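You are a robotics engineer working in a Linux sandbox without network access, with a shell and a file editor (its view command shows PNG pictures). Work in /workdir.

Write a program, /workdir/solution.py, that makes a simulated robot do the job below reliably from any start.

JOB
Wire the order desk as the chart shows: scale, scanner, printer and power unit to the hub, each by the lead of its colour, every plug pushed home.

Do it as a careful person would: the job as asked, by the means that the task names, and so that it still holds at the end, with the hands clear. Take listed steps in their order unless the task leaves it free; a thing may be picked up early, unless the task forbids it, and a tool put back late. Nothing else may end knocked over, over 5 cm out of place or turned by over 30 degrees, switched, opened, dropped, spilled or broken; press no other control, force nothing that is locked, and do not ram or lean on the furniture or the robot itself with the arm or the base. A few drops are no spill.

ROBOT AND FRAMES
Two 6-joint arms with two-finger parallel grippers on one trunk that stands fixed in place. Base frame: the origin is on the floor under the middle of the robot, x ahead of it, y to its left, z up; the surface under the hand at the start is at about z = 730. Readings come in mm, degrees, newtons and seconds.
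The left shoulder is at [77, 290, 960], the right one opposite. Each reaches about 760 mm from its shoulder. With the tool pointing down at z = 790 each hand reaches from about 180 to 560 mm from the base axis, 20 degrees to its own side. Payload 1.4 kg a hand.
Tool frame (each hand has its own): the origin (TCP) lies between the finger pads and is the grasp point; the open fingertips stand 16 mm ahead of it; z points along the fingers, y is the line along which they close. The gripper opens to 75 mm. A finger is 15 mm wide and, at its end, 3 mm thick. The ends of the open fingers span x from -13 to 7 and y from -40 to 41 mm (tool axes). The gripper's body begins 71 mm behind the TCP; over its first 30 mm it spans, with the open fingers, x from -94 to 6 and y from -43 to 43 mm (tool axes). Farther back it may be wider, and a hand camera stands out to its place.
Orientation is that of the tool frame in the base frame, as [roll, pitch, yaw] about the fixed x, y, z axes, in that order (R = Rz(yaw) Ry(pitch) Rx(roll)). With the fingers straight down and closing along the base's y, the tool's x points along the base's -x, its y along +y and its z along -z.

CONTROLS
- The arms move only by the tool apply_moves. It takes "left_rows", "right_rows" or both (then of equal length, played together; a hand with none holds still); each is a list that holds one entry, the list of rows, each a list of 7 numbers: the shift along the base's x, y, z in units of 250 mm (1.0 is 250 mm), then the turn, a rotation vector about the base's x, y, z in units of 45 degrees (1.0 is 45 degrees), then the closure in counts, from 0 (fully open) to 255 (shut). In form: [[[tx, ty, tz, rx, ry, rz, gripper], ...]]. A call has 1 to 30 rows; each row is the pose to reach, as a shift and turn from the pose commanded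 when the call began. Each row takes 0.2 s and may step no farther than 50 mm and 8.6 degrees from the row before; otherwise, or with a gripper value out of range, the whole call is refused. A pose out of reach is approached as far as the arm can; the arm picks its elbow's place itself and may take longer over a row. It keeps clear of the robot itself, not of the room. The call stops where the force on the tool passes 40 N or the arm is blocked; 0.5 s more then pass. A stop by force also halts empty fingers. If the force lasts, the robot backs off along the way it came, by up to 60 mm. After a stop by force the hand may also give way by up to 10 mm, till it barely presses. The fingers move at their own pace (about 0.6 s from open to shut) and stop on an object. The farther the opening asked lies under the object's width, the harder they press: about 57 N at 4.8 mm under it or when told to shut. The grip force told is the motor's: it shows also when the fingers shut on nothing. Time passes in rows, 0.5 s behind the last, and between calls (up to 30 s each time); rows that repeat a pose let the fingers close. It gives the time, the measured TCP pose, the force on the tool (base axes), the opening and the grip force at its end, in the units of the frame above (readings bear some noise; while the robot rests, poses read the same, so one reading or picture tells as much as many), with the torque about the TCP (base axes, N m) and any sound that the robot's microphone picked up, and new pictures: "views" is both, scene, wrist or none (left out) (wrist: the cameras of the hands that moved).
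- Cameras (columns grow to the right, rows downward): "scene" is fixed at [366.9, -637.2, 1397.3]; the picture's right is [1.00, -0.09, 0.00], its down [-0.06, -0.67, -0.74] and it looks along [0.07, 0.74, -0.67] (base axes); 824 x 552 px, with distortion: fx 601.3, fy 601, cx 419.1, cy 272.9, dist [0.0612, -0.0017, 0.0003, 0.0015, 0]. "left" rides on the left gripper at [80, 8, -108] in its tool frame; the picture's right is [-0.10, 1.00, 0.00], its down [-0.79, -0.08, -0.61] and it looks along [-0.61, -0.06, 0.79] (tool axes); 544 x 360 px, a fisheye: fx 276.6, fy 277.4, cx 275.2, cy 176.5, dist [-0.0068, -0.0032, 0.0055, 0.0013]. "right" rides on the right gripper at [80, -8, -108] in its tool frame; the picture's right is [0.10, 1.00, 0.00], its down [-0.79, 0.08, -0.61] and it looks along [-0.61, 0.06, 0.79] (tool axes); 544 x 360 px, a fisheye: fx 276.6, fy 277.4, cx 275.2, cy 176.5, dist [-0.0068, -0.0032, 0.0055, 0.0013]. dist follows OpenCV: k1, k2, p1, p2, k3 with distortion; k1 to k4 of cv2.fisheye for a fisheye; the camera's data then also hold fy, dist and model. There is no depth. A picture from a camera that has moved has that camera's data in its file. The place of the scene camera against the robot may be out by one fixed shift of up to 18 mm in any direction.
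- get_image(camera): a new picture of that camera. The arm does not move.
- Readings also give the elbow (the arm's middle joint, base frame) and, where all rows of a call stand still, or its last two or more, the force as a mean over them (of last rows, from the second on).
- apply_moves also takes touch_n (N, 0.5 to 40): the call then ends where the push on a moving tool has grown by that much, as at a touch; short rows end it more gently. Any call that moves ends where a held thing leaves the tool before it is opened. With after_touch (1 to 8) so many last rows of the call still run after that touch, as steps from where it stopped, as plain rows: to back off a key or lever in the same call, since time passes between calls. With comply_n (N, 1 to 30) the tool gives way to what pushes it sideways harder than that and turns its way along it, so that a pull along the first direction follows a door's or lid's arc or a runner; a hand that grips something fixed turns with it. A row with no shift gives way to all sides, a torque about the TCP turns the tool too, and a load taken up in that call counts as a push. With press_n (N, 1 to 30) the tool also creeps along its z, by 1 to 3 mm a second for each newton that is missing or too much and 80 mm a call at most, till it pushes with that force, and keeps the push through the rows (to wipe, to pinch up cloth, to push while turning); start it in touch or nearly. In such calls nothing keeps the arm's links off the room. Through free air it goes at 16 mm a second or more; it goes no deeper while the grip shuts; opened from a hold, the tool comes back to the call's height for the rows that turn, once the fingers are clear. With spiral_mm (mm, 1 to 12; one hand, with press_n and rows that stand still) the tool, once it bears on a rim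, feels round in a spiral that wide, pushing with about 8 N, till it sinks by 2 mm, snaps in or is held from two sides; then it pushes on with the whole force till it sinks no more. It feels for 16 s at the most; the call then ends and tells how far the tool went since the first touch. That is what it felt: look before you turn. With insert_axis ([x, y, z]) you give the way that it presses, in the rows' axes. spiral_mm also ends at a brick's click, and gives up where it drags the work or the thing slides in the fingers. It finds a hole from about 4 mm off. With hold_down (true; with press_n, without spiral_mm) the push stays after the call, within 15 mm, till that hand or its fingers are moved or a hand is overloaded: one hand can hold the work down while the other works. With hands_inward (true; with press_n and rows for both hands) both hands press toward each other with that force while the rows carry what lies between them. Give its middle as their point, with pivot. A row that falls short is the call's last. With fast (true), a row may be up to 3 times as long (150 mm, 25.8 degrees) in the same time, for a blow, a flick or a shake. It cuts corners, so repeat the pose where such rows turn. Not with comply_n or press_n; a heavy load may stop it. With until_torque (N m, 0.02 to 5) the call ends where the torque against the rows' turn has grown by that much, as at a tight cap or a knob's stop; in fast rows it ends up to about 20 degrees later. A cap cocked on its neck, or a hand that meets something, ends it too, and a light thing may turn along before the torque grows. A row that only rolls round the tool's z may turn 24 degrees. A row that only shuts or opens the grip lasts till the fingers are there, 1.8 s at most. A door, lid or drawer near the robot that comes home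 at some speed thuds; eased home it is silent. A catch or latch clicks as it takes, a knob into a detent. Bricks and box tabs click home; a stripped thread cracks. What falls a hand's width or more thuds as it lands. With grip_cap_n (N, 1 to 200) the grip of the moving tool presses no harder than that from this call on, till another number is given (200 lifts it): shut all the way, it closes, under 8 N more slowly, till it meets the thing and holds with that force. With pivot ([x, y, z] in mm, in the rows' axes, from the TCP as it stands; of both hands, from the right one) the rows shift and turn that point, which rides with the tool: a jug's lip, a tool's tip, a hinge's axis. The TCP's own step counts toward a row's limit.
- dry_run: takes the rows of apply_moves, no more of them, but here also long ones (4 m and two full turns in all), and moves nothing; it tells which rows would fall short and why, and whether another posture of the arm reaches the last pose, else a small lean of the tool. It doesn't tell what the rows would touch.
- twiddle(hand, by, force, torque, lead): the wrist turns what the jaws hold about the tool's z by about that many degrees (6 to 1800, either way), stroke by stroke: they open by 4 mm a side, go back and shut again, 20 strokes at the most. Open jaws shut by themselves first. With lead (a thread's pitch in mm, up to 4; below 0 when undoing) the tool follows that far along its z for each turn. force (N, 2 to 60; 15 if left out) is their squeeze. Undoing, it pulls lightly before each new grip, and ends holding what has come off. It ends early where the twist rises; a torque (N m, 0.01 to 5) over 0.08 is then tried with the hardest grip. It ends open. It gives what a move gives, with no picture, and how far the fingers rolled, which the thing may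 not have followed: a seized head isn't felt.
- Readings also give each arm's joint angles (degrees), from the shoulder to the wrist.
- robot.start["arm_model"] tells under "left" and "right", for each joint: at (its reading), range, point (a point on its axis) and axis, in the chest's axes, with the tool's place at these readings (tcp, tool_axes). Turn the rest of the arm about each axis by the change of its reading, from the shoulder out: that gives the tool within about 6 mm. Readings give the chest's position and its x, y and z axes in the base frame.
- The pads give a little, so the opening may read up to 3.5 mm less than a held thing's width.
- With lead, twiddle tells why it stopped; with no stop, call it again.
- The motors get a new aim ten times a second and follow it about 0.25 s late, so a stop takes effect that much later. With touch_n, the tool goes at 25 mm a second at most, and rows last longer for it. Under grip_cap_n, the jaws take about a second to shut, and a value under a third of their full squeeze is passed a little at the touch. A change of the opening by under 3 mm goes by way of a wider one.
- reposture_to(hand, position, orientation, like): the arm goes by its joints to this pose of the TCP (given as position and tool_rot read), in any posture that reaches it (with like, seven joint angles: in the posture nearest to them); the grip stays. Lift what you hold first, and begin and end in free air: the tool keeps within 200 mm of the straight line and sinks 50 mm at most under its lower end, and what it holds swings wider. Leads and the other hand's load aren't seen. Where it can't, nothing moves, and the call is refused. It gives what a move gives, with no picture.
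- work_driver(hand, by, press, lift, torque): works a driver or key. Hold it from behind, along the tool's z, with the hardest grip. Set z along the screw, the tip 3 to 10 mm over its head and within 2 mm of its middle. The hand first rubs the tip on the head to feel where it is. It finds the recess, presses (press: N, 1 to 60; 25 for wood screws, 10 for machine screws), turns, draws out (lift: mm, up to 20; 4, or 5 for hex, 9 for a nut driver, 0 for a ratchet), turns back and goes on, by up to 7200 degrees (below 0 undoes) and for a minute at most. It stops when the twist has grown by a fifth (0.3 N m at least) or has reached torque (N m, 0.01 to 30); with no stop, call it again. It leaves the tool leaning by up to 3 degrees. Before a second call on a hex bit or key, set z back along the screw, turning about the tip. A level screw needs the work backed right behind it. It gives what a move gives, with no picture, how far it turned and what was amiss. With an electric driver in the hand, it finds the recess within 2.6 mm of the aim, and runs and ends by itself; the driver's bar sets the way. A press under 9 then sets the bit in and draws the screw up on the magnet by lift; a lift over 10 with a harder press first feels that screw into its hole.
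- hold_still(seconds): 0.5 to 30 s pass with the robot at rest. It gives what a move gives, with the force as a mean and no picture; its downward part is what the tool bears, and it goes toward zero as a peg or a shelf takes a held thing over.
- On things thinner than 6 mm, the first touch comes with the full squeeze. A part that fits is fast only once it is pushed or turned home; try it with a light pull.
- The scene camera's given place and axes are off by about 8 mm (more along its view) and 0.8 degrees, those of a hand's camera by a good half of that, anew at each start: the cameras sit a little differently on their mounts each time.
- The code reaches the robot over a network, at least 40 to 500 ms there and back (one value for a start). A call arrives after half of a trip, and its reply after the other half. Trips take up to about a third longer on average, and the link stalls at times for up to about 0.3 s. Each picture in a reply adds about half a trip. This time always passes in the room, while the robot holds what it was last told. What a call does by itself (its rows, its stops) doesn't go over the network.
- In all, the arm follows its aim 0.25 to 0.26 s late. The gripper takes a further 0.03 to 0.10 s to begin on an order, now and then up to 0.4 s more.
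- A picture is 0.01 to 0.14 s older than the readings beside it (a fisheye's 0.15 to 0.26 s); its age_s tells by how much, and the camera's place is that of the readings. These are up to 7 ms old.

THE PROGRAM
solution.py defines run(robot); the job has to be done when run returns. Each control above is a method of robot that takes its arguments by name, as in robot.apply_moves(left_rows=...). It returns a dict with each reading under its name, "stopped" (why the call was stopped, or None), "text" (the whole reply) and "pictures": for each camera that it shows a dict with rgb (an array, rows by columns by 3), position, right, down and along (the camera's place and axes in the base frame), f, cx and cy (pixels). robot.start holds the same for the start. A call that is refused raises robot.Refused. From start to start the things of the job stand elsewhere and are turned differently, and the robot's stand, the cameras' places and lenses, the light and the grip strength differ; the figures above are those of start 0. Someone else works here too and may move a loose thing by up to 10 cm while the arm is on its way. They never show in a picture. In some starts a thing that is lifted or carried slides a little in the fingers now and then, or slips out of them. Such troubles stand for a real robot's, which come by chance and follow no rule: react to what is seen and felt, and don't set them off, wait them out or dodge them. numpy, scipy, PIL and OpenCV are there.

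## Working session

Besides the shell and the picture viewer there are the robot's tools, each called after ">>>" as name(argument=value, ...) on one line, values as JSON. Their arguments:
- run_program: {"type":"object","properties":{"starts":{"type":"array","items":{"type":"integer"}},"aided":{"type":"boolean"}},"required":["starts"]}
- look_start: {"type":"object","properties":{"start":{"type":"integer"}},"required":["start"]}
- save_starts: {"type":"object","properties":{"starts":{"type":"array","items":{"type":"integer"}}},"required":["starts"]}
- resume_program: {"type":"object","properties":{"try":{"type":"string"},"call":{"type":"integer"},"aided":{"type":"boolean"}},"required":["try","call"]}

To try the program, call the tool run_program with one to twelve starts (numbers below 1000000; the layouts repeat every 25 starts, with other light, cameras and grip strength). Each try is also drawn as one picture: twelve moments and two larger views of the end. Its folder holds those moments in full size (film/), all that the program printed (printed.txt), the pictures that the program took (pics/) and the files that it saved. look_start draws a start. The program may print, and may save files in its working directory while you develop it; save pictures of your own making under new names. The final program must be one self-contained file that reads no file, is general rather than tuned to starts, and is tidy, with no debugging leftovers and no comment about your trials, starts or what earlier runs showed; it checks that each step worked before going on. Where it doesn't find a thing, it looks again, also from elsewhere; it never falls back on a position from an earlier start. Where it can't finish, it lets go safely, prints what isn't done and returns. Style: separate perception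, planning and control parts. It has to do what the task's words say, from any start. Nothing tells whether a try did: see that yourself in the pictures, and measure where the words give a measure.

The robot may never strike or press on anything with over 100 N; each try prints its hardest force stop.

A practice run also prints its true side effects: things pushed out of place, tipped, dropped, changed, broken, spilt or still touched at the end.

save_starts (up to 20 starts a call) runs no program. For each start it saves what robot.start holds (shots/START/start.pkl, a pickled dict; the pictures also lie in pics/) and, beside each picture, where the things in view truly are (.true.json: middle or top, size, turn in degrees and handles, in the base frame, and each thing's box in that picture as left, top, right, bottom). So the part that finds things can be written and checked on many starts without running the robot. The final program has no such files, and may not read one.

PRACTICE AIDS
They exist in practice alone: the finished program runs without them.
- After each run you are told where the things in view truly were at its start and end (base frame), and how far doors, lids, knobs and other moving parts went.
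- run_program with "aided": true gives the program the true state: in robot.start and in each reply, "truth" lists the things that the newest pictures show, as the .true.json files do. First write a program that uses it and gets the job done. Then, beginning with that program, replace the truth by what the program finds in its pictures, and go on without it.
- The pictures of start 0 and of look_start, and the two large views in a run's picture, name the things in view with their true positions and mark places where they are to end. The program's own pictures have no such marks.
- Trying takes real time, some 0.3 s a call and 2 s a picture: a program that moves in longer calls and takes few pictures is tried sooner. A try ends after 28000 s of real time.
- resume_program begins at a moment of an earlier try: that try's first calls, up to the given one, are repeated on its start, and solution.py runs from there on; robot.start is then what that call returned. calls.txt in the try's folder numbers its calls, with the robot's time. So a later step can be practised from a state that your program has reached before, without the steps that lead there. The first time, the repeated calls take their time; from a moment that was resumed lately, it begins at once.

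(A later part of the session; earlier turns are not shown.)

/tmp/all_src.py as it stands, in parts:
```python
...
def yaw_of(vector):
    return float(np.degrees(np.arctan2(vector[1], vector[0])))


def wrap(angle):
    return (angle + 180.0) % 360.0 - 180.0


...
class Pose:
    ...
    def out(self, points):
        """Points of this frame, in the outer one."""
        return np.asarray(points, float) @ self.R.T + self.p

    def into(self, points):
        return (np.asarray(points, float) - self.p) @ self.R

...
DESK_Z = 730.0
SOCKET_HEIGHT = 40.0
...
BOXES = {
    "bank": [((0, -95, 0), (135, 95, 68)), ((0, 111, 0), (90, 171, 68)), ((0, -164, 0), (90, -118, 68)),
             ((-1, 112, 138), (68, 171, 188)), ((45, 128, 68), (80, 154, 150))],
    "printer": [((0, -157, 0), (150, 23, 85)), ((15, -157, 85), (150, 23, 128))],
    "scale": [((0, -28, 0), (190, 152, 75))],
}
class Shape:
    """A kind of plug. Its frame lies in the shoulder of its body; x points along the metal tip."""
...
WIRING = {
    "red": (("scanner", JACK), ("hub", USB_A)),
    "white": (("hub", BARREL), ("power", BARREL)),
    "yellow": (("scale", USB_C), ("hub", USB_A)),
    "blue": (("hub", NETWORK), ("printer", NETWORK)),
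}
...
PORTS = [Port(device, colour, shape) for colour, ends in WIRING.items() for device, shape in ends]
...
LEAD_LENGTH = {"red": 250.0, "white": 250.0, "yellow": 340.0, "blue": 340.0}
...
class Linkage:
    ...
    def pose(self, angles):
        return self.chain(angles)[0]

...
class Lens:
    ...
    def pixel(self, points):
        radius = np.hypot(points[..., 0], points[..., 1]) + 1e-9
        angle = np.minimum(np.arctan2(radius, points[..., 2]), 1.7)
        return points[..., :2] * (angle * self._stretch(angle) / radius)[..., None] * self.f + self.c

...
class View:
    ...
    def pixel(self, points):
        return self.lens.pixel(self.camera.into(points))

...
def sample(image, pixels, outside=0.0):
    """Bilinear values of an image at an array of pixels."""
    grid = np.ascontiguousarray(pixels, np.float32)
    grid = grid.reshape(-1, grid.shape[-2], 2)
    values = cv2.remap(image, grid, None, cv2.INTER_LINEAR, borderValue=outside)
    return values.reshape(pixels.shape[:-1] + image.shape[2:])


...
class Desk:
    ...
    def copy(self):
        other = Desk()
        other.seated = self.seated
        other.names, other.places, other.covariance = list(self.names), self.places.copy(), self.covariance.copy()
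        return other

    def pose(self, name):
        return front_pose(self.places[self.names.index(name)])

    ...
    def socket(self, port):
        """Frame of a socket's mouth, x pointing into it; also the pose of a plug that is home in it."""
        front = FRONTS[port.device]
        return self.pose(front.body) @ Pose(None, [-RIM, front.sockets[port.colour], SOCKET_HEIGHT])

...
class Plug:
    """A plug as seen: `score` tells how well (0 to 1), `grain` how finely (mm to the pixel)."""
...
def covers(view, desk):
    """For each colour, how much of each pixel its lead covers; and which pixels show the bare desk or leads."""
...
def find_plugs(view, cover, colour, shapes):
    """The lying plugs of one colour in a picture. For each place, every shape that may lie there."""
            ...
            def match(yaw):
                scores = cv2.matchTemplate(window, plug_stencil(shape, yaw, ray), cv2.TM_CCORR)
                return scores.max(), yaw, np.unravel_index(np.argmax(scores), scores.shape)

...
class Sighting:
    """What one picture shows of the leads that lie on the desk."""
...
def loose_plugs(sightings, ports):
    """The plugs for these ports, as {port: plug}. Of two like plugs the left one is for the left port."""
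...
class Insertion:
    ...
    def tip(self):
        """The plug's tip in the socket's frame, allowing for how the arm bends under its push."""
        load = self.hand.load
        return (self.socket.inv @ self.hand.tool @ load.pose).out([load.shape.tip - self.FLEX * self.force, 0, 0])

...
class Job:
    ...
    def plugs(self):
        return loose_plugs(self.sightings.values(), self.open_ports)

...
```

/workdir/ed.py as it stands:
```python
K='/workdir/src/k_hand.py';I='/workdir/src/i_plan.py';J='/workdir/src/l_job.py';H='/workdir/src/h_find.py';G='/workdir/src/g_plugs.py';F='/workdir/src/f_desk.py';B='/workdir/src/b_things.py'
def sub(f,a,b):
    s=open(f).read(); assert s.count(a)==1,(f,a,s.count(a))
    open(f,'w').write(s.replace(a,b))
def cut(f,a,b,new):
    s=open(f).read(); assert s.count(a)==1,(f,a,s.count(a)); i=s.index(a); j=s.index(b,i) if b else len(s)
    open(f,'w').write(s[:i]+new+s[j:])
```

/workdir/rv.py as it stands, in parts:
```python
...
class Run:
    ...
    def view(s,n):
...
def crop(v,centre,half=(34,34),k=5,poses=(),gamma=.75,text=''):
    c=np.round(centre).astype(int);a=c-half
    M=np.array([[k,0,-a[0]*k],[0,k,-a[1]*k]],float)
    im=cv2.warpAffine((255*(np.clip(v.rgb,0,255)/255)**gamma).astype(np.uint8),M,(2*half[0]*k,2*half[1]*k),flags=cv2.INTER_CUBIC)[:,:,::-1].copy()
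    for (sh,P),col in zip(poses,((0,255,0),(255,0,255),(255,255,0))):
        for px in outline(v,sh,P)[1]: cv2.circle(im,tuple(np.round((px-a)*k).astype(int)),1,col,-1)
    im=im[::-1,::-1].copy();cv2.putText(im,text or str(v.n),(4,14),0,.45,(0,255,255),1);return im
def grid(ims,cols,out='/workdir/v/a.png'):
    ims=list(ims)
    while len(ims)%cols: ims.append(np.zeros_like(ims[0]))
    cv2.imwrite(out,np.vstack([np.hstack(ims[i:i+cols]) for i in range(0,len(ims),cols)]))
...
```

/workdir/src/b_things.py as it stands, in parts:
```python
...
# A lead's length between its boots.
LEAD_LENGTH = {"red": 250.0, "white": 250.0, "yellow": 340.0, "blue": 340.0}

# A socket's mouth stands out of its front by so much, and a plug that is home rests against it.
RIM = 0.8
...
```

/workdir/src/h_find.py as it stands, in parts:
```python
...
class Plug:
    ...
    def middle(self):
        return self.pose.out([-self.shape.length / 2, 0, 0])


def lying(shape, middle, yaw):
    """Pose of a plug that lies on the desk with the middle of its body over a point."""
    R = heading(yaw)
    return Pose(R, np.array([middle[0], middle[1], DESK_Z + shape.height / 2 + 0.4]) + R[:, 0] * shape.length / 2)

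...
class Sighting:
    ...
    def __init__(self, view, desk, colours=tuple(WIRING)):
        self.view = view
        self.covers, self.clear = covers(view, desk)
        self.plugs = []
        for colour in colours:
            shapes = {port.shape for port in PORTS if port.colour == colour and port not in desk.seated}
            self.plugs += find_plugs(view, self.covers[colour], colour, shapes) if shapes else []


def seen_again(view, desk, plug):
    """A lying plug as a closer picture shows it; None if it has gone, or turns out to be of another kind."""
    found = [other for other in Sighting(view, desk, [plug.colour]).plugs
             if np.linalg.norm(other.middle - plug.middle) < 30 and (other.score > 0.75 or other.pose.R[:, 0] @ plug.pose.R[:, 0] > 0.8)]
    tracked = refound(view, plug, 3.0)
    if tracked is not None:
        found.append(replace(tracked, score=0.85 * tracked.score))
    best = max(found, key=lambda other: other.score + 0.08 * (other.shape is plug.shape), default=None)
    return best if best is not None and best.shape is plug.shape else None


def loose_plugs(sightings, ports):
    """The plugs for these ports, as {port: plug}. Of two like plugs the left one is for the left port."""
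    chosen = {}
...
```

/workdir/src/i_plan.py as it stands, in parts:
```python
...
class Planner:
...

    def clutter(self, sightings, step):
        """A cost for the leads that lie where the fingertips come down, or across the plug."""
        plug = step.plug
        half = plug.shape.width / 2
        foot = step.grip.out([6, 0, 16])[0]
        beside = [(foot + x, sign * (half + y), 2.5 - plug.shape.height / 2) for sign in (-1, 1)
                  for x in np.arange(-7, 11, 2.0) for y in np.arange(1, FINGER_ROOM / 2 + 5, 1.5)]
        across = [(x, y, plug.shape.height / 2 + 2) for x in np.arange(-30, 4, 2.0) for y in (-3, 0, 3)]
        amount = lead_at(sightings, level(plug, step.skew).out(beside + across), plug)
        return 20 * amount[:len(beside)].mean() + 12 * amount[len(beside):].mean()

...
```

View /workdir/v/a.png

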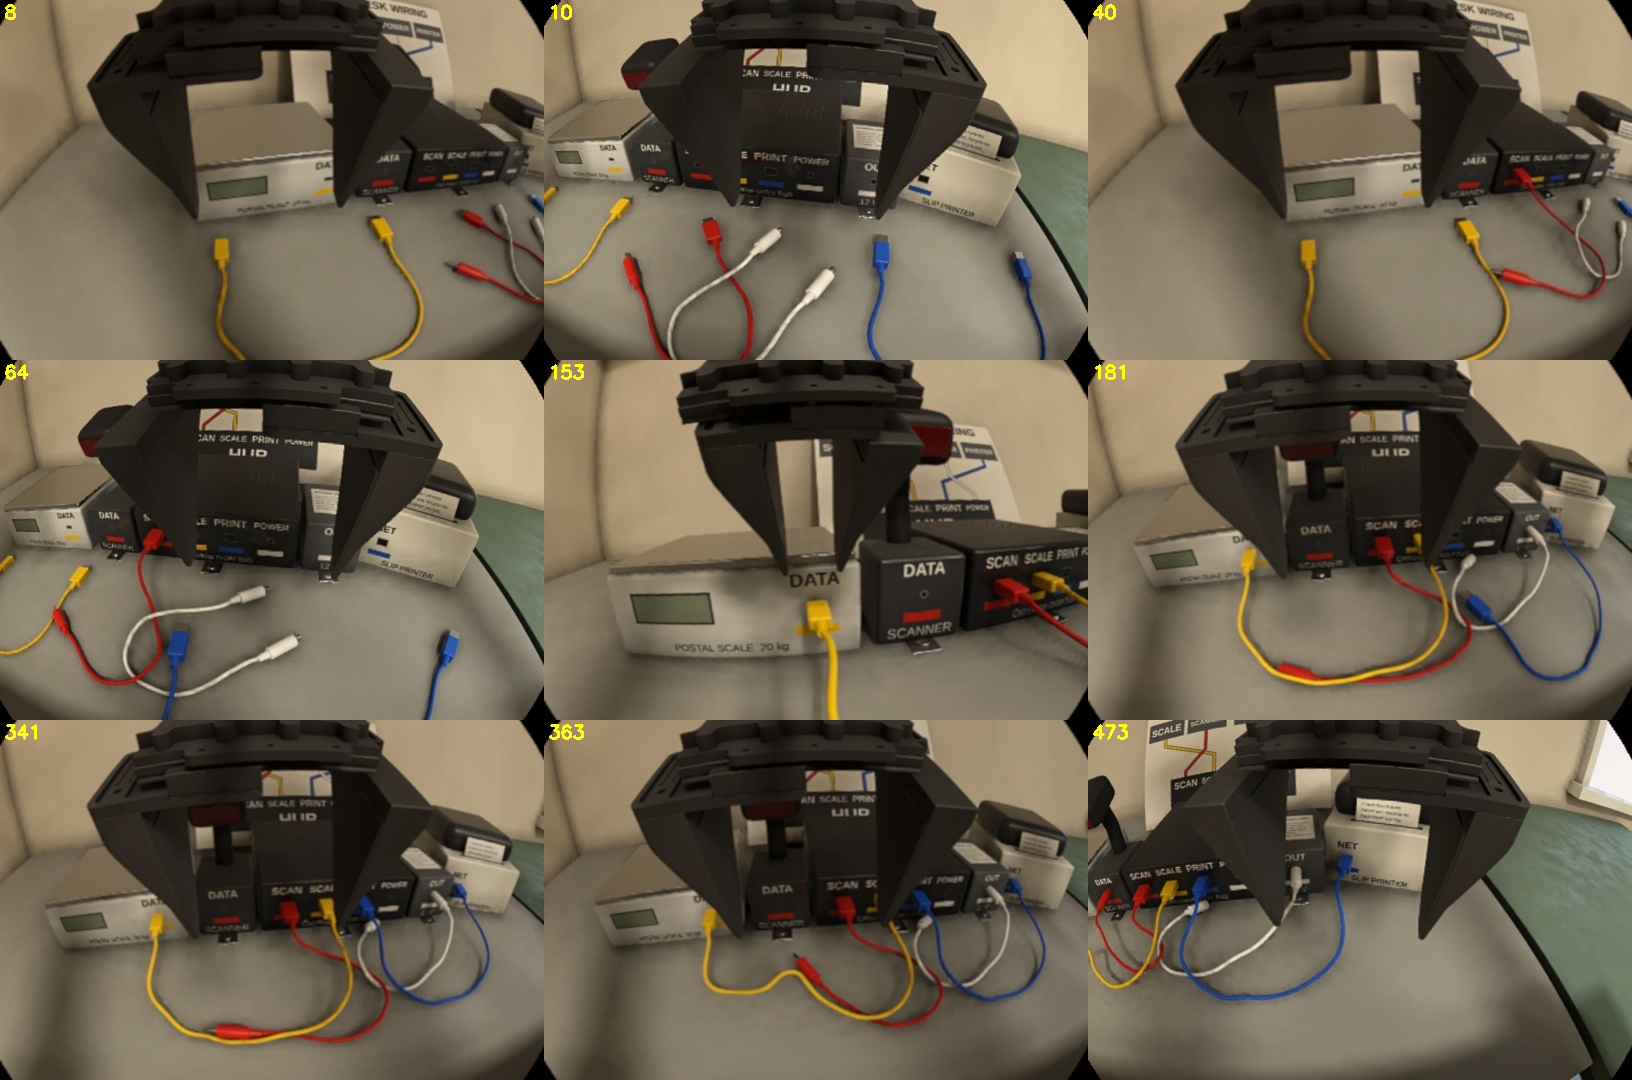

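```bash
cd /workdir && cp -r src src_024 && sed -n 58,86p src/i_plan.py && cat src/c_view.py && sed -n 1,75p src/f_desk.py
```

```text
def level(plug, skew=0.0):
    """The pose that a plug would have lying flat on the desk where it is, turned by `skew`."""
    return lying(plug.shape, plug.middle, yaw_of(plug.pose.R[:, 0]) + skew)


class RaisedLead:
    """The rough course of a lead from a plug in its socket. It is stiff, and only slowly sinks to the desk."""

    def __init__(self, port, socket, far_end):
        shape, t = port.shape, np.linspace(0, 1, 50)[:, None]
        rigid = shape.length + Shape.BOOT
        start, end = socket.out([-rigid, 0, 0]), far_end.out([-rigid, 0, 0])
        for handle in range(40, 260, 10):
            curve = ((1 - t) ** 2 * ((1 + 2 * t) * start - 3 * t * handle * socket.R[:, 0])
                     + t ** 2 * ((3 - 2 * t) * end - 3 * (1 - t) * handle * far_end.R[:, 0]))
            run = np.r_[0, np.cumsum(np.linalg.norm(np.diff(curve, axis=0), axis=1))]
            if run[-1] >= LEAD_LENGTH[port.colour]:
                break
        curve[:, 2] = DESK_Z + 2.5 + (SOCKET_HEIGHT - 2.5) * np.exp(-(run / 100) ** 2)
        along = np.arange(0, rigid, 4.0)
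        near = run < 135
        self.points = np.vstack([socket.out(np.outer(-along, [1, 0, 0])), curve[near]])
        self.run = np.r_[along, rigid + run[near]]
        self.radius = np.interp(self.run, [shape.length, shape.length + 1, rigid], [shape.width / 2, 4.0, 2.3])

    def clash(self, points, doubt=2.0):
        """A cost, up to 12, for how much things with these points would bear on the lead as they come down."""
        points = points[points[:, 2] < DESK_Z + SOCKET_HEIGHT + 10]


# ======================================================================================
# Perception: cameras
# ======================================================================================

class Lens:
    """Fisheye projection of a hand camera, with the ray of every pixel."""

    def __init__(self, picture):
        self.f = np.array([picture["f"], picture["fy"]])
        self.c = np.array([picture["cx"], picture["cy"]])
        self.k = np.asarray(picture["dist"], float)
        self.height, self.width = picture["rgb"].shape[:2]
        grid = np.stack(np.meshgrid(np.arange(self.width), np.arange(self.height)), -1)
        self.rays = self.ray(grid)
        self.usable = np.linalg.norm(grid - self.c, axis=-1) < 0.535 * self.width

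    def _stretch(self, angle):
        a = angle * angle
        return 1 + a * (self.k[0] + a * (self.k[1] + a * (self.k[2] + a * self.k[3])))

    def pixel(self, points):
        radius = np.hypot(points[..., 0], points[..., 1]) + 1e-9
        angle = np.minimum(np.arctan2(radius, points[..., 2]), 1.7)
        return points[..., :2] * (angle * self._stretch(angle) / radius)[..., None] * self.f + self.c

    def ray(self, pixels):
        flat = (np.asarray(pixels, float) - self.c) / self.f
        radius = np.linalg.norm(flat, axis=-1) + 1e-9
        angle = radius
        for _ in range(5):
            angle = radius / self._stretch(angle)
        return np.concatenate([flat * (np.sin(angle) / radius)[..., None], np.cos(angle)[..., None]], -1)

    def holds(self, pixels, margin=0.0):
        return ((pixels[..., 0] >= margin) & (pixels[..., 0] <= self.width - 1 - margin)
                & (pixels[..., 1] >= margin) & (pixels[..., 1] <= self.height - 1 - margin)
                & (np.linalg.norm(pixels - self.c, axis=-1) < 0.535 * self.width - margin))


def read_tool(reply, side):
    R = Rotation.from_euler("xyz", reply[side + "_tool_rot"], degrees=True).as_matrix()
    return Pose(R, reply[side + "_position"])


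def read_camera(picture):
    axes = np.array([picture["right"], picture["down"], picture["along"]], float).T
    return Pose(Rotation.from_matrix(axes).as_matrix(), picture["position"])


class View:
    """One picture of a hand camera. `camera` is the best estimate of where it truly was."""

    def __init__(self, lens, picture, tool, gap):
        self.lens = lens
        self.rgb = picture["rgb"].astype(np.float32)
        self.read = read_camera(picture)
        self.camera = self.read
        self.tool = tool
        self.gap = gap
        self.located = False
        self.spread = None
        self.good = {}
        self.hidden = self.covered = np.zeros(self.rgb.shape[:2], bool)
        self.bright = self.rgb.max(2)
        self.dark = 255.0 - self.rgb.min(2)

    def pixel(self, points):
        return self.lens.pixel(self.camera.into(points))

    def on_level(self, pixels, z):
        rays = self.lens.ray(pixels) @ self.camera.R.T
        return self.camera.p + rays * ((z - self.camera.p[2]) / np.minimum(rays[..., 2], -1e-3))[..., None]


def sample(image, pixels, outside=0.0):
    """Bilinear values of an image at an array of pixels."""
    grid = np.ascontiguousarray(pixels, np.float32)
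    grid = grid.reshape(-1, grid.shape[-2], 2)
    values = cv2.remap(image, grid, None, cv2.INTER_LINEAR, borderValue=outside)
    return values.reshape(pixels.shape[:-1] + image.shape[2:])


# ======================================================================================
# Perception: the map of the desk
# ======================================================================================

def tints(view):
    """For each colour of lead, a picture of how strongly a pixel shows it (about 0 to 1)."""
    if not hasattr(view, "tints"):
        rays = view.lens.rays[::6, ::6] @ view.camera.R.T
        reach = (DESK_Z - view.camera.p[2]) / np.minimum(rays[..., 2], -1e-3)
        ground = view.camera.p + rays * reach[..., None]
        on_desk = ((ground[..., 0] > 230) & (ground[..., 0] < 480) & (np.abs(ground[..., 1]) < 380)
                   & ~view.hidden[::6, ::6])
        coarse = view.rgb[::6, ::6]
        grey = np.median(coarse[on_desk if on_desk.sum() > 100 else view.lens.usable[::6, ::6]], axis=0)
        r, g, b = np.moveaxis(view.rgb / grey, -1, 0)
        floor = np.maximum(np.maximum(r, g), b) + 0.15
        view.balanced = view.rgb / grey
        view.tints = {"red": (r - np.maximum(g, b) - np.abs(g - b)) / floor,
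                      "yellow": (np.minimum(r, g) - b - 0.5 * np.abs(r - g)) / floor,
                      "blue": (b - r - 0.5 * np.maximum(g - b, 0)) / floor,
                      "white": np.minimum(np.minimum(r, g), b) - 1.0}
    return view.tints


def strip_blobs(view, colour):
    """Pixels of the flat blobs of a colour that may be a socket's strip."""
    mask = ((tints(view)[colour] > 0.25) & ~view.hidden).astype(np.uint8)
    _, _, stats, centres = cv2.connectedComponentsWithStats(mask)
    return [centre for (_, _, w, h, area), centre in zip(stats[1:], centres[1:])
            if 20 < area < 1500 and 9 < w < 90 and w > 1.2 * h and area > 0.3 * w * h]


def guess_front(view, front):
    """Likely places of a front, best first, from the strips of its colours and the print round them."""
    seen = view.dark if front.pale else view.bright
    seen = cv2.GaussianBlur(seen, (0, 0), 0.7)
    ink = np.minimum(seen - cv2.blur(cv2.erode(seen, np.ones((15, 15))), (15, 15)), 50) * ~view.hidden
    grain, slack = 1.25, 3
    wanted = cv2.resize(front.ink, None, fx=PRINT_GRAIN / grain, fy=PRINT_GRAIN / grain, interpolation=cv2.INTER_AREA)
    wanted = cv2.GaussianBlur(wanted, (0, 0), 0.8)
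    lefts = front.left - grain * (np.arange(-slack, wanted.shape[1] + slack) + 0.5)
    ups = PRINT_TOP - grain * (np.arange(-slack, wanted.shape[0] + slack) + 0.5)
    spots = on_front(np.stack(np.meshgrid(lefts, ups), -1))
    guesses = []
    for colour, left in front.sockets.items():
        for pixel in strip_blobs(view, colour) if colour != "white" else ():
            best = (0.0, None)
            for lift in (np.arange(-4, 5, 2) if view.located else np.arange(-24, 25, 3)):
                strip = view.on_level(pixel, DESK_Z + STRIP_HEIGHT + lift)
                if not (350 < strip[0] < 720 and abs(strip[1]) < 520):
                    continue
                for yaw in (np.arange(-36, 37, 4) if front.pale else np.arange(-9, 10, 3)):
                    R = heading(yaw)
                    pose = Pose(R, strip - R @ [0, left, STRIP_HEIGHT])
                    likeness = cv2.matchTemplate(sample(ink, view.pixel(pose.out(spots))), wanted, cv2.TM_CCOEFF_NORMED)
                    if likeness.max() > best[0]:
                        best = (likeness.max(), np.array([pose.p[0], pose.p[1], yaw]))
            if best[0] > 0.4:
                guesses.append(best)
    return [place for _, place in sorted(guesses, key=lambda guess: -guess[0])]


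class Desk:
    """The fronts' places (x, y, yaw) with their joint covariance, refined by every picture."""

    def __init__(self):
        self.names = []
        self.places = np.zeros((0, 3))
        self.covariance = np.zeros((0, 0))
        self.seated = set()

    def copy(self):
        other = Desk()
```

```bash
cd /workdir && cat > src/h_lead.py <<'E'


# ======================================================================================
# Perception: the courses of the leads
# ======================================================================================

LINK = 10.0


def sag(run, reach=100.0):
    """Height above the desk of a lead's middle line, so far behind a plug that is in its socket."""
    return LEAD_RADIUS + (SOCKET_HEIGHT - LEAD_RADIUS) * np.exp(-(run / reach) ** 2)


def lead_misses(sightings, colour, points):
    """How little the pictures show a lead of this colour at some points (0 to 1; middling where unseen)."""
    total, weights = np.full(len(points), 0.35 * 0.15), np.full(len(points), 0.15)
    for sighting in sightings:
        miss, weight = sighting.misses(colour, points)
        total, weights = total + miss * weight, weights + weight
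    return total / weights


def feel_along(sightings, plug, raised, links, kept=600):
    """The likeliest ways of a lead for some links from a plug's boot: (points, last heading, cost) of each."""
    bends = np.radians(np.arange(-36.0, 37, 6))
    reaches = np.array([70.0, 95, 125, 170] if raised else [np.nan])
    ways = np.tile(plug.boot, (len(reaches), 1, 1))
    headings, costs = np.full(len(reaches), np.radians(yaw_of(-plug.pose.R[:, 0]))), np.zeros(len(reaches))
    for link in range(1, links + 1):
        parent, bend = (grid.ravel() for grid in np.meshgrid(np.arange(len(ways)), bends))
        heading_now, points = headings[parent] + bend, ways[parent, -1].copy()
        points[:, :2] += LINK * np.stack([np.cos(heading_now), np.sin(heading_now)], 1)
        points[:, 2] = DESK_Z + (sag(link * LINK, reaches[parent]) if raised else LEAD_RADIUS)
        cost = costs[parent] + 1.2 * bend ** 2 + lead_misses(sightings, plug.colour, points)
        order = np.argsort(cost)
        cells = np.round(np.column_stack([points / 3, heading_now / 0.2]))[order] @ [1e9, 1e6, 1e3, 1]
        best = order[np.sort(np.unique(cells, return_index=True)[1])[:kept]]
        ways = np.concatenate([ways[parent[best]], points[best, None]], 1)
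        headings, costs, reaches = heading_now[best], cost[best], reaches[parent[best]]
    return ways, headings, costs


def trace(sightings, plugs, raised):
    """A lead's course as points a link apart, from the first of its plugs (one or two) onward."""
    links = int(LEAD_LENGTH[plugs[0].colour] / LINK)
    if len(plugs) == 1:
        return feel_along(sightings, plugs[0], raised[0], links)[0][0]
    (out, out_heading, out_cost), (back, back_heading, back_cost) = (
        feel_along(sightings, plug, is_raised, count) for plug, is_raised, count in zip(plugs, raised, (links // 2, links - links // 2)))
    apart = out[:, None, -1] - back[None, :, -1]
    kink = np.radians(wrap(np.degrees(out_heading[:, None] - back_heading) + 180))
    cost = out_cost[:, None] + back_cost + np.linalg.norm(apart * [1, 1, 0.5], axis=-1) / 8 + 1.2 * kink ** 2
    first, second = np.unravel_index(np.argmin(cost), cost.shape)
    return np.vstack([out[first, :-1], (out[first, -1] + back[second, -1]) / 2, back[second, -2::-1]])
E
python - <<'E'
from ed import *
sub(B,'''LEAD_LENGTH = {"red": 250.0, "white": 250.0, "yellow": 340.0, "blue": 340.0}
''','''LEAD_LENGTH = {"red": 250.0, "white": 250.0, "yellow": 340.0, "blue": 340.0}
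LEAD_RADIUS = 2.3
''')
sub(G,'''        return self.pose.out([-self.shape.length / 2, 0, 0])
''','''        return self.pose.out([-self.shape.length / 2, 0, 0])

    @property
    def boot(self):
        """Where the bare lead begins."""
        return self.pose.out([-self.shape.length - Shape.BOOT, 0, 0])
''')
sub(H,'''            self.plugs += find_plugs(view, self.covers[colour], colour, shapes) if shapes else []
''','''            self.plugs += find_plugs(view, self.covers[colour], colour, shapes) if shapes else []
        self.miss_maps = {colour: self._miss_map(colour) for colour in colours}

    def _miss_map(self, colour):
        own = self.covers[colour]
        far = cv2.distanceTransform((own < 0.5).astype(np.uint8), cv2.DIST_L2, 3)
        miss = 0.5 * np.clip(1 - cv2.GaussianBlur(own, (0, 0), 1.5) / 0.8, 0, 1) + 0.5 * np.minimum(far / 10, 1)
        others = cv2.dilate(sum(cover for other, cover in self.covers.items() if other != colour), np.ones((3, 3)))
        seen = cv2.erode((self.clear & self.view.lens.usable).astype(np.float32), np.ones((5, 5)))
        return np.dstack([np.where(others > 0.5, np.minimum(miss, 0.45), miss), seen])

    def misses(self, colour, points):
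        """How little a lead of this colour shows at some points (0 to 1), and how well this picture tells."""
        miss, seen = sample(self.miss_maps[colour], self.view.pixel(points)[None])[0].T
        return miss, seen * np.clip((330 - np.linalg.norm((points - self.view.camera.p)[:, :2], axis=1)) / 120, 0, 1)
''')
E
cat > mom.py <<'E'
"""planning moments of a run"""
exec(open('/workdir/rv.py').read())
import re
def nm(q): return '%s/%s'%(q.colour[0],q.device[:3])
def note_options(s): pass
def note_costs(*a): pass
def moments(name,only=None):
    r=Run(name);text=open(r.d+'/log.txt').read().splitlines();keep={};cache={};out=[]
    instep=False
    for i,l in enumerate(text):
        if l.startswith('CHECKPOINT'):
            if instep and ys:
                ys.append(lasty);keep={k:n for k,n in keep.items() if not min(ys)-260<r.by[n]['read'][1][1]<max(ys)+260}
            instep=False
        m=re.match(r'\s+#\d+ t=\d+ \w \d+ \[([-\d.]+), ([-\d.]+)',l)
        if m: lasty=float(m[2])
        m=re.match(r'\s+look #(\d+)',l)
        if m and not instep:
            n=int(m[1]);L=r.by[n]
            if L['gap']>70 and 'bank' in L['names']: keep[L['side'],round(L['read'][1][1]/25)]=n;last=n
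        if l.startswith('STEP'):
            instep=True;m=re.match(r'STEP #(\d+).*?\[ *([-\d]+)\. +([-\d]+)\.',l)
            ys=[float(m[3])] if m else [300.]
            if not m: continue
            if only is not None and int(m[1]) not in only: continue
            D=r.view(max(k for k in r.by if k<=int(m[1]))).desk
            for n in keep.values():
                if n not in cache: v=r.view(n);cache[n]=Sighting(v,v.desk)
            S=[cache[n] for n in keep.values()]
            yield dict(n=int(m[1]),desk=D,sightings=S,plugs=loose_plugs(S,[p for p in PORTS if p not in D.seated]),line=l,run=r,truth=r.by[last]['truth'])
BGR={'red':(0,0,255),'yellow':(0,220,255),'blue':(255,120,0),'white':(255,255,255)}
E
cat > /tmp/tr.py <<'E'
exec(open('/workdir/mom.py').read())
import sys,time
ims=[]
for a in sys.argv[1:]:
    name,ns=a.split(':');
    for m in moments(name,[int(x) for x in ns.split(',')]):
        D=m['desk'];t=time.time();C={}
        for c in WIRING:
            ends=[(Plug(c,p.shape,D.socket(p)),True) if p in D.seated else (m['plugs'][p],False) for p in PORTS if p.colour==c and (p in D.seated or p in m['plugs'])]
            if ends: C[c]=trace(m['sightings'],*zip(*ends))
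        print(name,m['n'],len(m['sightings']),'%.2f'%(time.time()-t))
        b=D.pose('bank').p
        for y in (110,-70):
            S=min(m['sightings'],key=lambda s:abs(s.view.camera.p[1]-b[1]-y));v=S.view
            im=v.rgb.astype(np.uint8)[:,:,::-1].copy()
            for c,P in C.items():
                for q in v.pixel(P): cv2.circle(im,tuple(np.round(q).astype(int)),2,(0,0,0),-1);cv2.circle(im,tuple(np.round(q).astype(int)),1,BGR[c],-1)
            im=im[::-1,::-1][110:].copy();cv2.putText(im,'%s %d'%(name[-2:],m['n']),(4,18),0,.6,(0,255,255),2);ims.append(im)
        im=np.full((250,544,3),90,np.uint8)
        f=lambda P:np.stack([272-(P[...,1]-b[1])*.7,10+(b[0]-P[...,0])*.7],-1).round().astype(np.int32)
        for c,P in C.items(): cv2.polylines(im,[f(P)],False,BGR[c],2)
        for p in list(m['plugs'].values())+[Plug(q.colour,q.shape,D.socket(q)) for q in D.seated]: cv2.line(im,tuple(f(p.pose.p)),tuple(f(p.boot)),BGR[p.colour],6)
        ims.append(im)
grid(ims,3)
E
python /tmp/tr.py 024_start48:12,66,184 024_start49:261 024_start45:195,221
```

```text
Traceback (most recent call last):
  File "<stdin>", line 6, in <module>
  File "/workdir/ed.py", line 3, in sub
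    s=open(f).read(); assert s.count(a)==1,(f,a,s.count(a))
                             ^^^^^^^^^^^^^
AssertionError: ('/workdir/src/g_plugs.py', '        return self.pose.out([-self.shape.length / 2, 0, 0])\n', 0)
Traceback (most recent call last):
  File "/tmp/tr.py", line 10, in <module>
    if ends: C[c]=trace(m['sightings'],*zip(*ends))
                  ~~~~~^^^^^^^^^^^^^^^^^^^^^^^^^^^^
  File "/tmp/all_src.py", line 1149, in trace
    (out, out_heading, out_cost), (back, back_heading, back_cost) = (
    ^^^^^^^^^^^^^^^^^^^^^^^^^^^^^^^^^^^^^^^^^^^^^^^^^^^^^^^^^^^^^
  File "/tmp/all_src.py", line 1150, in <genexpr>
    feel_along(sightings, plug, is_raised, count) for plug, is_raised, count in zip(plugs, raised, (links // 2, links - links // 2)))
    ~~~~~~~~~~^^^^^^^^^^^^^^^^^^^^^^^^^^^^^^^^^^^
  File "/tmp/all_src.py", line 1128, in feel_along
    ways = np.tile(plug.boot, (len(reaches), 1, 1))
                   ^^^^^^^^^
AttributeError: 'Plug' object has no attribute 'boot'
```

```bash
cd /workdir && python - <<'E'
from ed import *
sub(H,'''        return self.pose.out([-self.shape.length / 2, 0, 0])
''','''        return self.pose.out([-self.shape.length / 2, 0, 0])

    @property
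    def boot(self):
        """Where the bare lead begins."""
        return self.pose.out([-self.shape.length - Shape.BOOT, 0, 0])
''')
sub(H,'''            self.plugs += find_plugs(view, self.covers[colour], colour, shapes) if shapes else []
''','''            self.plugs += find_plugs(view, self.covers[colour], colour, shapes) if shapes else []
        self.miss_maps = {colour: self._miss_map(colour) for colour in colours}

    def _miss_map(self, colour):
        own = self.covers[colour]
        far = cv2.distanceTransform((own < 0.5).astype(np.uint8), cv2.DIST_L2, 3)
        miss = 0.5 * np.clip(1 - cv2.GaussianBlur(own, (0, 0), 1.5) / 0.8, 0, 1) + 0.5 * np.minimum(far / 10, 1)
        others = cv2.dilate(sum(cover for other, cover in self.covers.items() if other != colour), np.ones((3, 3)))
        seen = cv2.erode((self.clear & self.view.lens.usable).astype(np.float32), np.ones((5, 5)))
        return np.dstack([np.where(others > 0.5, np.minimum(miss, 0.45), miss), seen])

    def misses(self, colour, points):
        """How little a lead of this colour shows at some points (0 to 1), and how well this picture tells."""
        miss, seen = sample(self.miss_maps[colour], self.view.pixel(points)[None])[0].T
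        return miss, seen * np.clip((330 - np.linalg.norm((points - self.view.camera.p)[:, :2], axis=1)) / 120, 0, 1)
''')
E
python /tmp/tr.py 024_start48:12,66,184 024_start49:261 024_start45:195,221
```

```text
024_start48 12 5 0.44
024_start48 66 4 0.38
024_start48 184 2 0.28
024_start49 261 1 0.22
024_start45 195 2 0.28
024_start45 221 2 0.27
```

View /workdir/v/a.png

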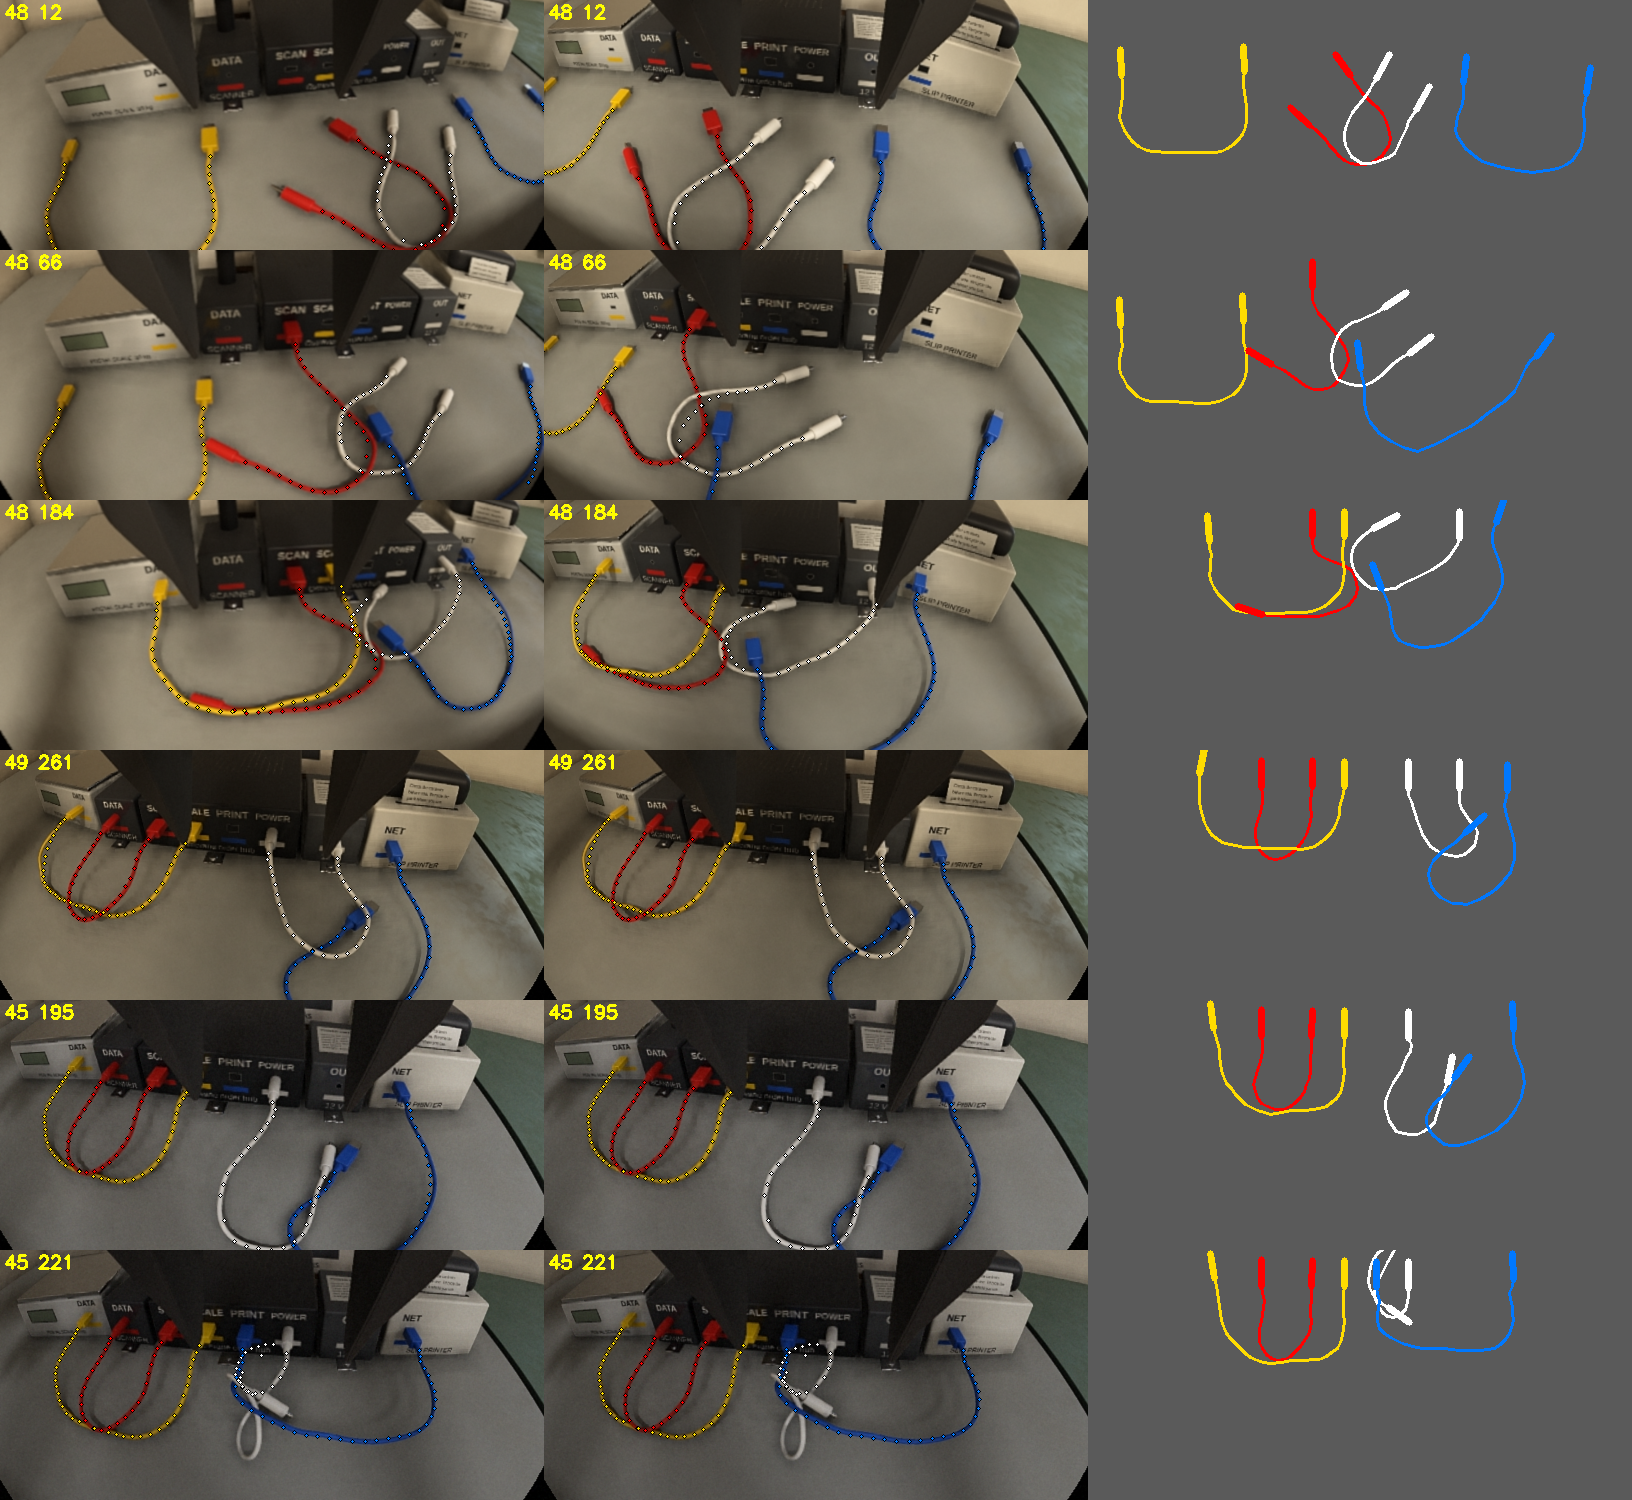

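```bash
cd /workdir && sed -n 75,184p src/f_desk.py | grep -n "def \|return" | head -40; grep -n "def clearance" -A14 src/f_desk.py; grep -n "def draw_plug" -A8 src/*.py | cut -d- -f3-; grep -n "def hidden_by_hand" -A14 src/*.py | cut -d- -f3-
```

```text
4:        return other
6:    def pose(self, name):
7:        return front_pose(self.places[self.names.index(name)])
9:    def knows(self, port):
10:        return FRONTS[port.device].body in self.names
12:    def socket(self, port):
15:        return self.pose(front.body) @ Pose(None, [-RIM, front.sockets[port.colour], SOCKET_HEIGHT])
17:    def clearance(self, points):
25:        return least
27:    def mask_seated(self, view):
33:    def boxes(self):
35:        return [self.pose(name).out(box(*corners)) for name in self.names for corners in BOXES[name]]
37:    def add(self, name, place):
43:    def forget(self, name):
50:    def loosen(self, name, shift, swing):
56:    def locate(self, view, doubt):
59:            return False
68:        def misses(x, name):
72:            return np.einsum("nij,nj->ni", weights, view.lens.pixel(points) - pixels)
83:                return False
90:            return False
94:        return True
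96:    def discover(self, view, doubt):
91:    def clearance(self, points):
92-        """The least distance from points to the devices; below zero within one."""
93-        least = np.inf
94-        for name in self.names:
95-            local = self.pose(name).into(points)
96-            for low, high in BOXES[name]:
97-                beyond = np.maximum(low - local, local - high)
98-                least = min(least, (np.linalg.norm(np.maximum(beyond, 0), axis=1) + np.minimum(beyond.max(1), 0)).min())
99-        return least
100-
101-    def mask_seated(self, view):
102-        canvas = np.zeros(view.hidden.shape, np.uint8)
103-        for port in filter(self.knows, self.seated):
104-            draw_plug(canvas, view, port.shape, self.socket(port))
105-        view.covered = view.hidden | (canvas > 0)
src/e_hand.py:12:def draw_plug(canvas, view, shape, pose):
    for points in (np.vstack([shape.body, (shape.tip, 0, 0)]), np.vstack([shape.boot, shape.tail])):
        fill_hull(canvas, view.pixel(pose.out(points)))


def finger_points(gap, sign):
    return FINGER * [1, sign, 1] + [0, sign * gap / 2, 0]


src/e_hand.py:31:def hidden_by_hand(lens, mount, gap):
    canvas = draw_fingers(lens, mount, gap)
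    reach = max(gap / 2 + 24, 44)
    body = np.array([(x, y, z) for y in np.linspace(-reach, reach, 7) for x, z in ((6, -67), (-30, -130))], float)
    fill_hull(canvas, lens.pixel(mount.into(body)))
    return (cv2.dilate(canvas, np.ones((3, 3), np.uint8)) > 0) | ~lens.usable


def fit_mount(view, nominal):
    """Where the camera truly sits on the hand, from a picture of the fingertips against the desk."""
    mount, lens = nominal, view.lens
    tips = np.array([[6, sign * (view.gap / 2 + 1.2), 12] for sign in (-1, 1)])
    for reach in (26, 4, 3):
        drawn = cv2.resize(draw_fingers(lens, mount, view.gap, 4).astype(np.float32),
                           (lens.width, lens.height), interpolation=cv2.INTER_AREA)
```

```bash
cd /workdir && cat > src/h_lead.py <<'E'


# ======================================================================================
# Perception: the courses of the leads
# ======================================================================================

LINK = 10.0


def sag(run, reach=100.0):
    """Height above the desk of a lead's middle line, so far behind a plug that is in its socket."""
    return LEAD_RADIUS + (SOCKET_HEIGHT - LEAD_RADIUS) * np.exp(-(run / reach) ** 2)


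def run_along(line):
    return np.r_[0, np.cumsum(np.linalg.norm(np.diff(line, axis=0), axis=1))]


def crossings(first, second):
    """Where two lines of points cross in their first two axes, as pairs of (broken) numbers of their points."""
    def cross(a, b):
        return a[..., 0] * b[..., 1] - a[..., 1] * b[..., 0]

    u, v = np.diff(first, axis=0)[:, None], np.diff(second, axis=0)[None]
    apart = second[None, :-1] - first[:-1, None]
    s, t = (cross(apart, other) / (cross(u, v) + 1e-12) for other in (v, u))
    i, j = np.nonzero((s >= 0) & (s < 1) & (t >= 0) & (t < 1))
    return np.column_stack([i + s[i, j], j + t[i, j]])


class Lead:
    """A lead's middle line from tip to tip. `ends` holds its one or two known plugs by port, in that order.

    `dips` lists where other leads lie over it, as (their colour, the run to there, the chance that it is so).
    """

    SPACING = 5.0

    def __init__(self, ends, curve, traced):
        self.ends, self.traced, self.dips = ends, traced, []
        self.colour = next(iter(ends)).colour
        tips = [plug.pose.out([plug.shape.tip, 0, 0]) for plug in ends.values()]
        line = np.vstack([tips[0], curve, *tips[1:]])
        run = run_along(line)
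        self.run = np.arange(0, run[-1], self.SPACING)
        self.points = np.stack([np.interp(self.run, run, axis) for axis in line.T], 1)
        self.radius, self.from_socket = np.full(len(self.run), LEAD_RADIUS), np.full(len(self.run), 500.0)
        for port, plug in ends.items():
            behind = self.run_from(port, self.run) - plug.shape.tip
            self.radius[behind < plug.shape.length + 2] = plug.shape.width / 2
            if plug.raised:
                self.from_socket = np.minimum(self.from_socket, behind)

    @property
    def closed(self):
        return sum(plug.raised for plug in self.ends.values()) == 2

    def run_from(self, port, run):
        """Turns a run from the first tip into one from the tip of a port's plug, or back."""
        return run if port == next(iter(self.ends)) else self.run[-1] - run

    def at(self, run):
        return np.stack([np.interp(run, self.run, axis) for axis in self.points.T], -1)


def lead_misses(sightings, colour, points):
    """How little the pictures show a lead of this colour at some points (0 to 1; middling where unseen)."""
    total, weights = 0.35 * 0.15, 0.15
    for sighting in sightings:
        miss, weight = sighting.misses(colour, points)
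        total, weights = total + miss * weight, weights + weight
    return total / weights


def feel_along(sightings, desk, plug, links, kept=600):
    """The likeliest ways of a lead for some links from a plug's boot, best first: their points, last yaws and costs."""
    bends = np.radians(np.arange(-36.0, 37, 6))
    reaches = np.array([70.0, 95, 125, 170] if plug.raised else [1e-3])
    ways = np.tile(plug.boot, (len(reaches), 1, 1))
    yaws, costs = np.full(len(reaches), np.radians(yaw_of(-plug.pose.R[:, 0]))), np.zeros(len(reaches))
    for link in range(1, links + 1):
        parent, bend = (grid.ravel() for grid in np.meshgrid(np.arange(len(ways)), bends))
        yaw, points = yaws[parent] + bend, ways[parent, -1]
        points[:, :2] += LINK * np.stack([np.cos(yaw), np.sin(yaw)], 1)
        points[:, 2] = DESK_Z + sag(link * LINK, reaches[parent])
        cost = costs[parent] + 1.2 * bend ** 2 + lead_misses(sightings, plug.colour, points) + 2 * (desk.distances(points) < 0)
        order = np.argsort(cost)
        cells = np.round(np.column_stack([points / 3, yaw / 0.2]))[order] @ [1e9, 1e6, 1e3, 1]
        best = order[np.sort(np.unique(cells, return_index=True)[1])[:kept]]
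        ways = np.concatenate([ways[parent[best]], points[best, None]], 1)
        yaws, costs, reaches = yaw[best], cost[best], reaches[parent[best]]
    return ways, yaws, costs


def trace(sightings, desk, ends):
    """The lead between two plugs, felt out from both; or from one alone."""
    plugs = list(ends.values())
    links = int(LEAD_LENGTH[plugs[0].colour] / LINK)
    if len(plugs) == 1:
        return Lead(ends, feel_along(sightings, desk, plugs[0], links)[0][0], traced=True)
    out, out_yaws, out_costs = feel_along(sightings, desk, plugs[0], links // 2)
    back, back_yaws, back_costs = feel_along(sightings, desk, plugs[1], links - links // 2)
    apart = np.linalg.norm((out[:, None, -1] - back[None, :, -1]) * [1, 1, 0.5], axis=-1)
    kink = np.radians(wrap(np.degrees(out_yaws[:, None] - back_yaws) + 180))
    first, second = np.unravel_index(np.argmin(out_costs[:, None] + back_costs + apart / 8 + 1.2 * kink ** 2), apart.shape)
    joint = (out[first, -1] + back[second, -1]) / 2
    return Lead(ends, np.vstack([out[first, :-1], joint, back[second, -2::-1]]), traced=True)


def unbroken(sighting, lead, run, half=18):
    """Whether a picture shows a lead in one piece round a place on it; None where it does not show both sides."""
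    pixels = sighting.view.pixel(lead.at(run + np.arange(-40, 41, 2.0)))
    corner = np.round(pixels[len(pixels) // 2]).astype(int) - half
    window = cv2.getRectSubPix(sighting.covers[lead.colour], (2 * half + 1,) * 2, tuple(map(float, corner + half)))
    pieces = cv2.connectedComponents((window > 0.5).astype(np.uint8))[1]
    if not pieces.any():
        return None
    away, nearest = ndimage.distance_transform_edt(pieces == 0, return_indices=True)
    inside = np.round(pixels - corner).astype(int)
    inside = inside[(np.abs(inside - half) <= half - 2).all(1)]
    sides = inside[[0, -1]][:, ::-1].T
    if away[tuple(sides)].max() > 6:
        return None
    first, last = pieces[tuple(nearest[:, sides[0], sides[1]])]
    return first == last


def chance_under(sightings, lead, other, runs):
    """The chance that a lead passes under another at a crossing: the upper one shows unbroken there."""
    votes = np.clip((other.at(runs[1])[2] - lead.at(runs[0])[2]) / 10, -0.9, 0.9)
    for sighting in sightings:
        seen = crossings(sighting.view.pixel(lead.points), sighting.view.pixel(other.points)) * Lead.SPACING
        for mine, theirs in seen[np.abs(seen - runs).max(1) < 30]:
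            whole = unbroken(sighting, lead, mine), unbroken(sighting, other, theirs)
            if None not in whole:
                votes += int(whole[1]) - int(whole[0])
    return float(np.clip(0.5 + 0.6 * votes, 0, 1))


def find_leads(sightings, desk, plugs):
    """The leads of which a plug is known, by colour. `plugs` are the loose ones."""
    known = {**plugs, **{port: seated_plug(desk, port) for port in filter(desk.knows, desk.seated)}}
    leads = {}
    for colour in WIRING:
        ends = {port: known[port] for port in PORTS if port.colour == colour and port in known}
        if ends:
            leads[colour] = trace(sightings, desk, ends)
    for lead, other in itertools.combinations(leads.values(), 2):
        for runs in crossings(lead.points, other.points) * Lead.SPACING:
            chance = chance_under(sightings, lead, other, runs)
            lead.dips.append((other.colour, runs[0], chance))
            other.dips.append((lead.colour, runs[1], 1 - chance))
    return leads
E
python - <<'E'
from ed import *
cut(F,'''    def clearance(self, points):''','''    def mask_seated''','''    def distances(self, points):
        """How far each of some points is from the devices; below zero within one."""
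        least = np.inf
        for name in self.names:
            local = self.pose(name).into(points)
            for low, high in BOXES[name]:
                beyond = np.maximum(low - local, local - high)
                least = np.minimum(least, np.linalg.norm(np.maximum(beyond, 0), axis=1) + np.minimum(beyond.max(1), 0))
        return least

    def clearance(self, points):
        return np.min(self.distances(points))

''')
sub(H,'''        return self.pose.out([-self.shape.length - Shape.BOOT, 0, 0])
''','''        return self.pose.out([-self.shape.length - Shape.BOOT, 0, 0])

    @property
    def raised(self):
        return self.pose.p[2] > DESK_Z + SOCKET_HEIGHT - 10


def seated_plug(desk, port):
    return Plug(port.colour, port.shape, desk.socket(port))
''')
E
cat > /tmp/tr.py <<'E'
exec(open('/workdir/mom.py').read())
import sys,time
ims=[]
for a in sys.argv[1:]:
    name,ns=a.split(':');
    for m in moments(name,[int(x) for x in ns.split(',')] if ns else None):
        D=m['desk'];t=time.time();C=find_leads(m['sightings'],D,m['plugs'])
        for lead,other in itertools.combinations(C.values(),2):
            for runs in crossings(lead.points,other.points)*5:
                ch=chance_under(m['sightings'],lead,other,runs);P=(lead.at(runs[0])+other.at(runs[1]))/2
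                S=[s for s in m['sightings'] if s.misses(lead.colour,P[None])[1][0]>0]
                if not S: continue
                v=max(S,key=lambda s:s.misses(lead.colour,P[None])[1][0]).view
                top=other if ch>.5 else lead
                ims.append(crop(v,v.pixel(P),(26,26),2,text='%s>%s %.1f'%(top.colour[0],(lead if top is other else other).colour[0],max(ch,1-ch))))
print(len(ims));grid(ims[:112],14)
E
python /tmp/tr.py 024_start48:12,66,184,366 024_start49:199,261 024_start45:13,70,99,195,270 024_start41: 024_start46: 024_start25:
```

```text
60
```

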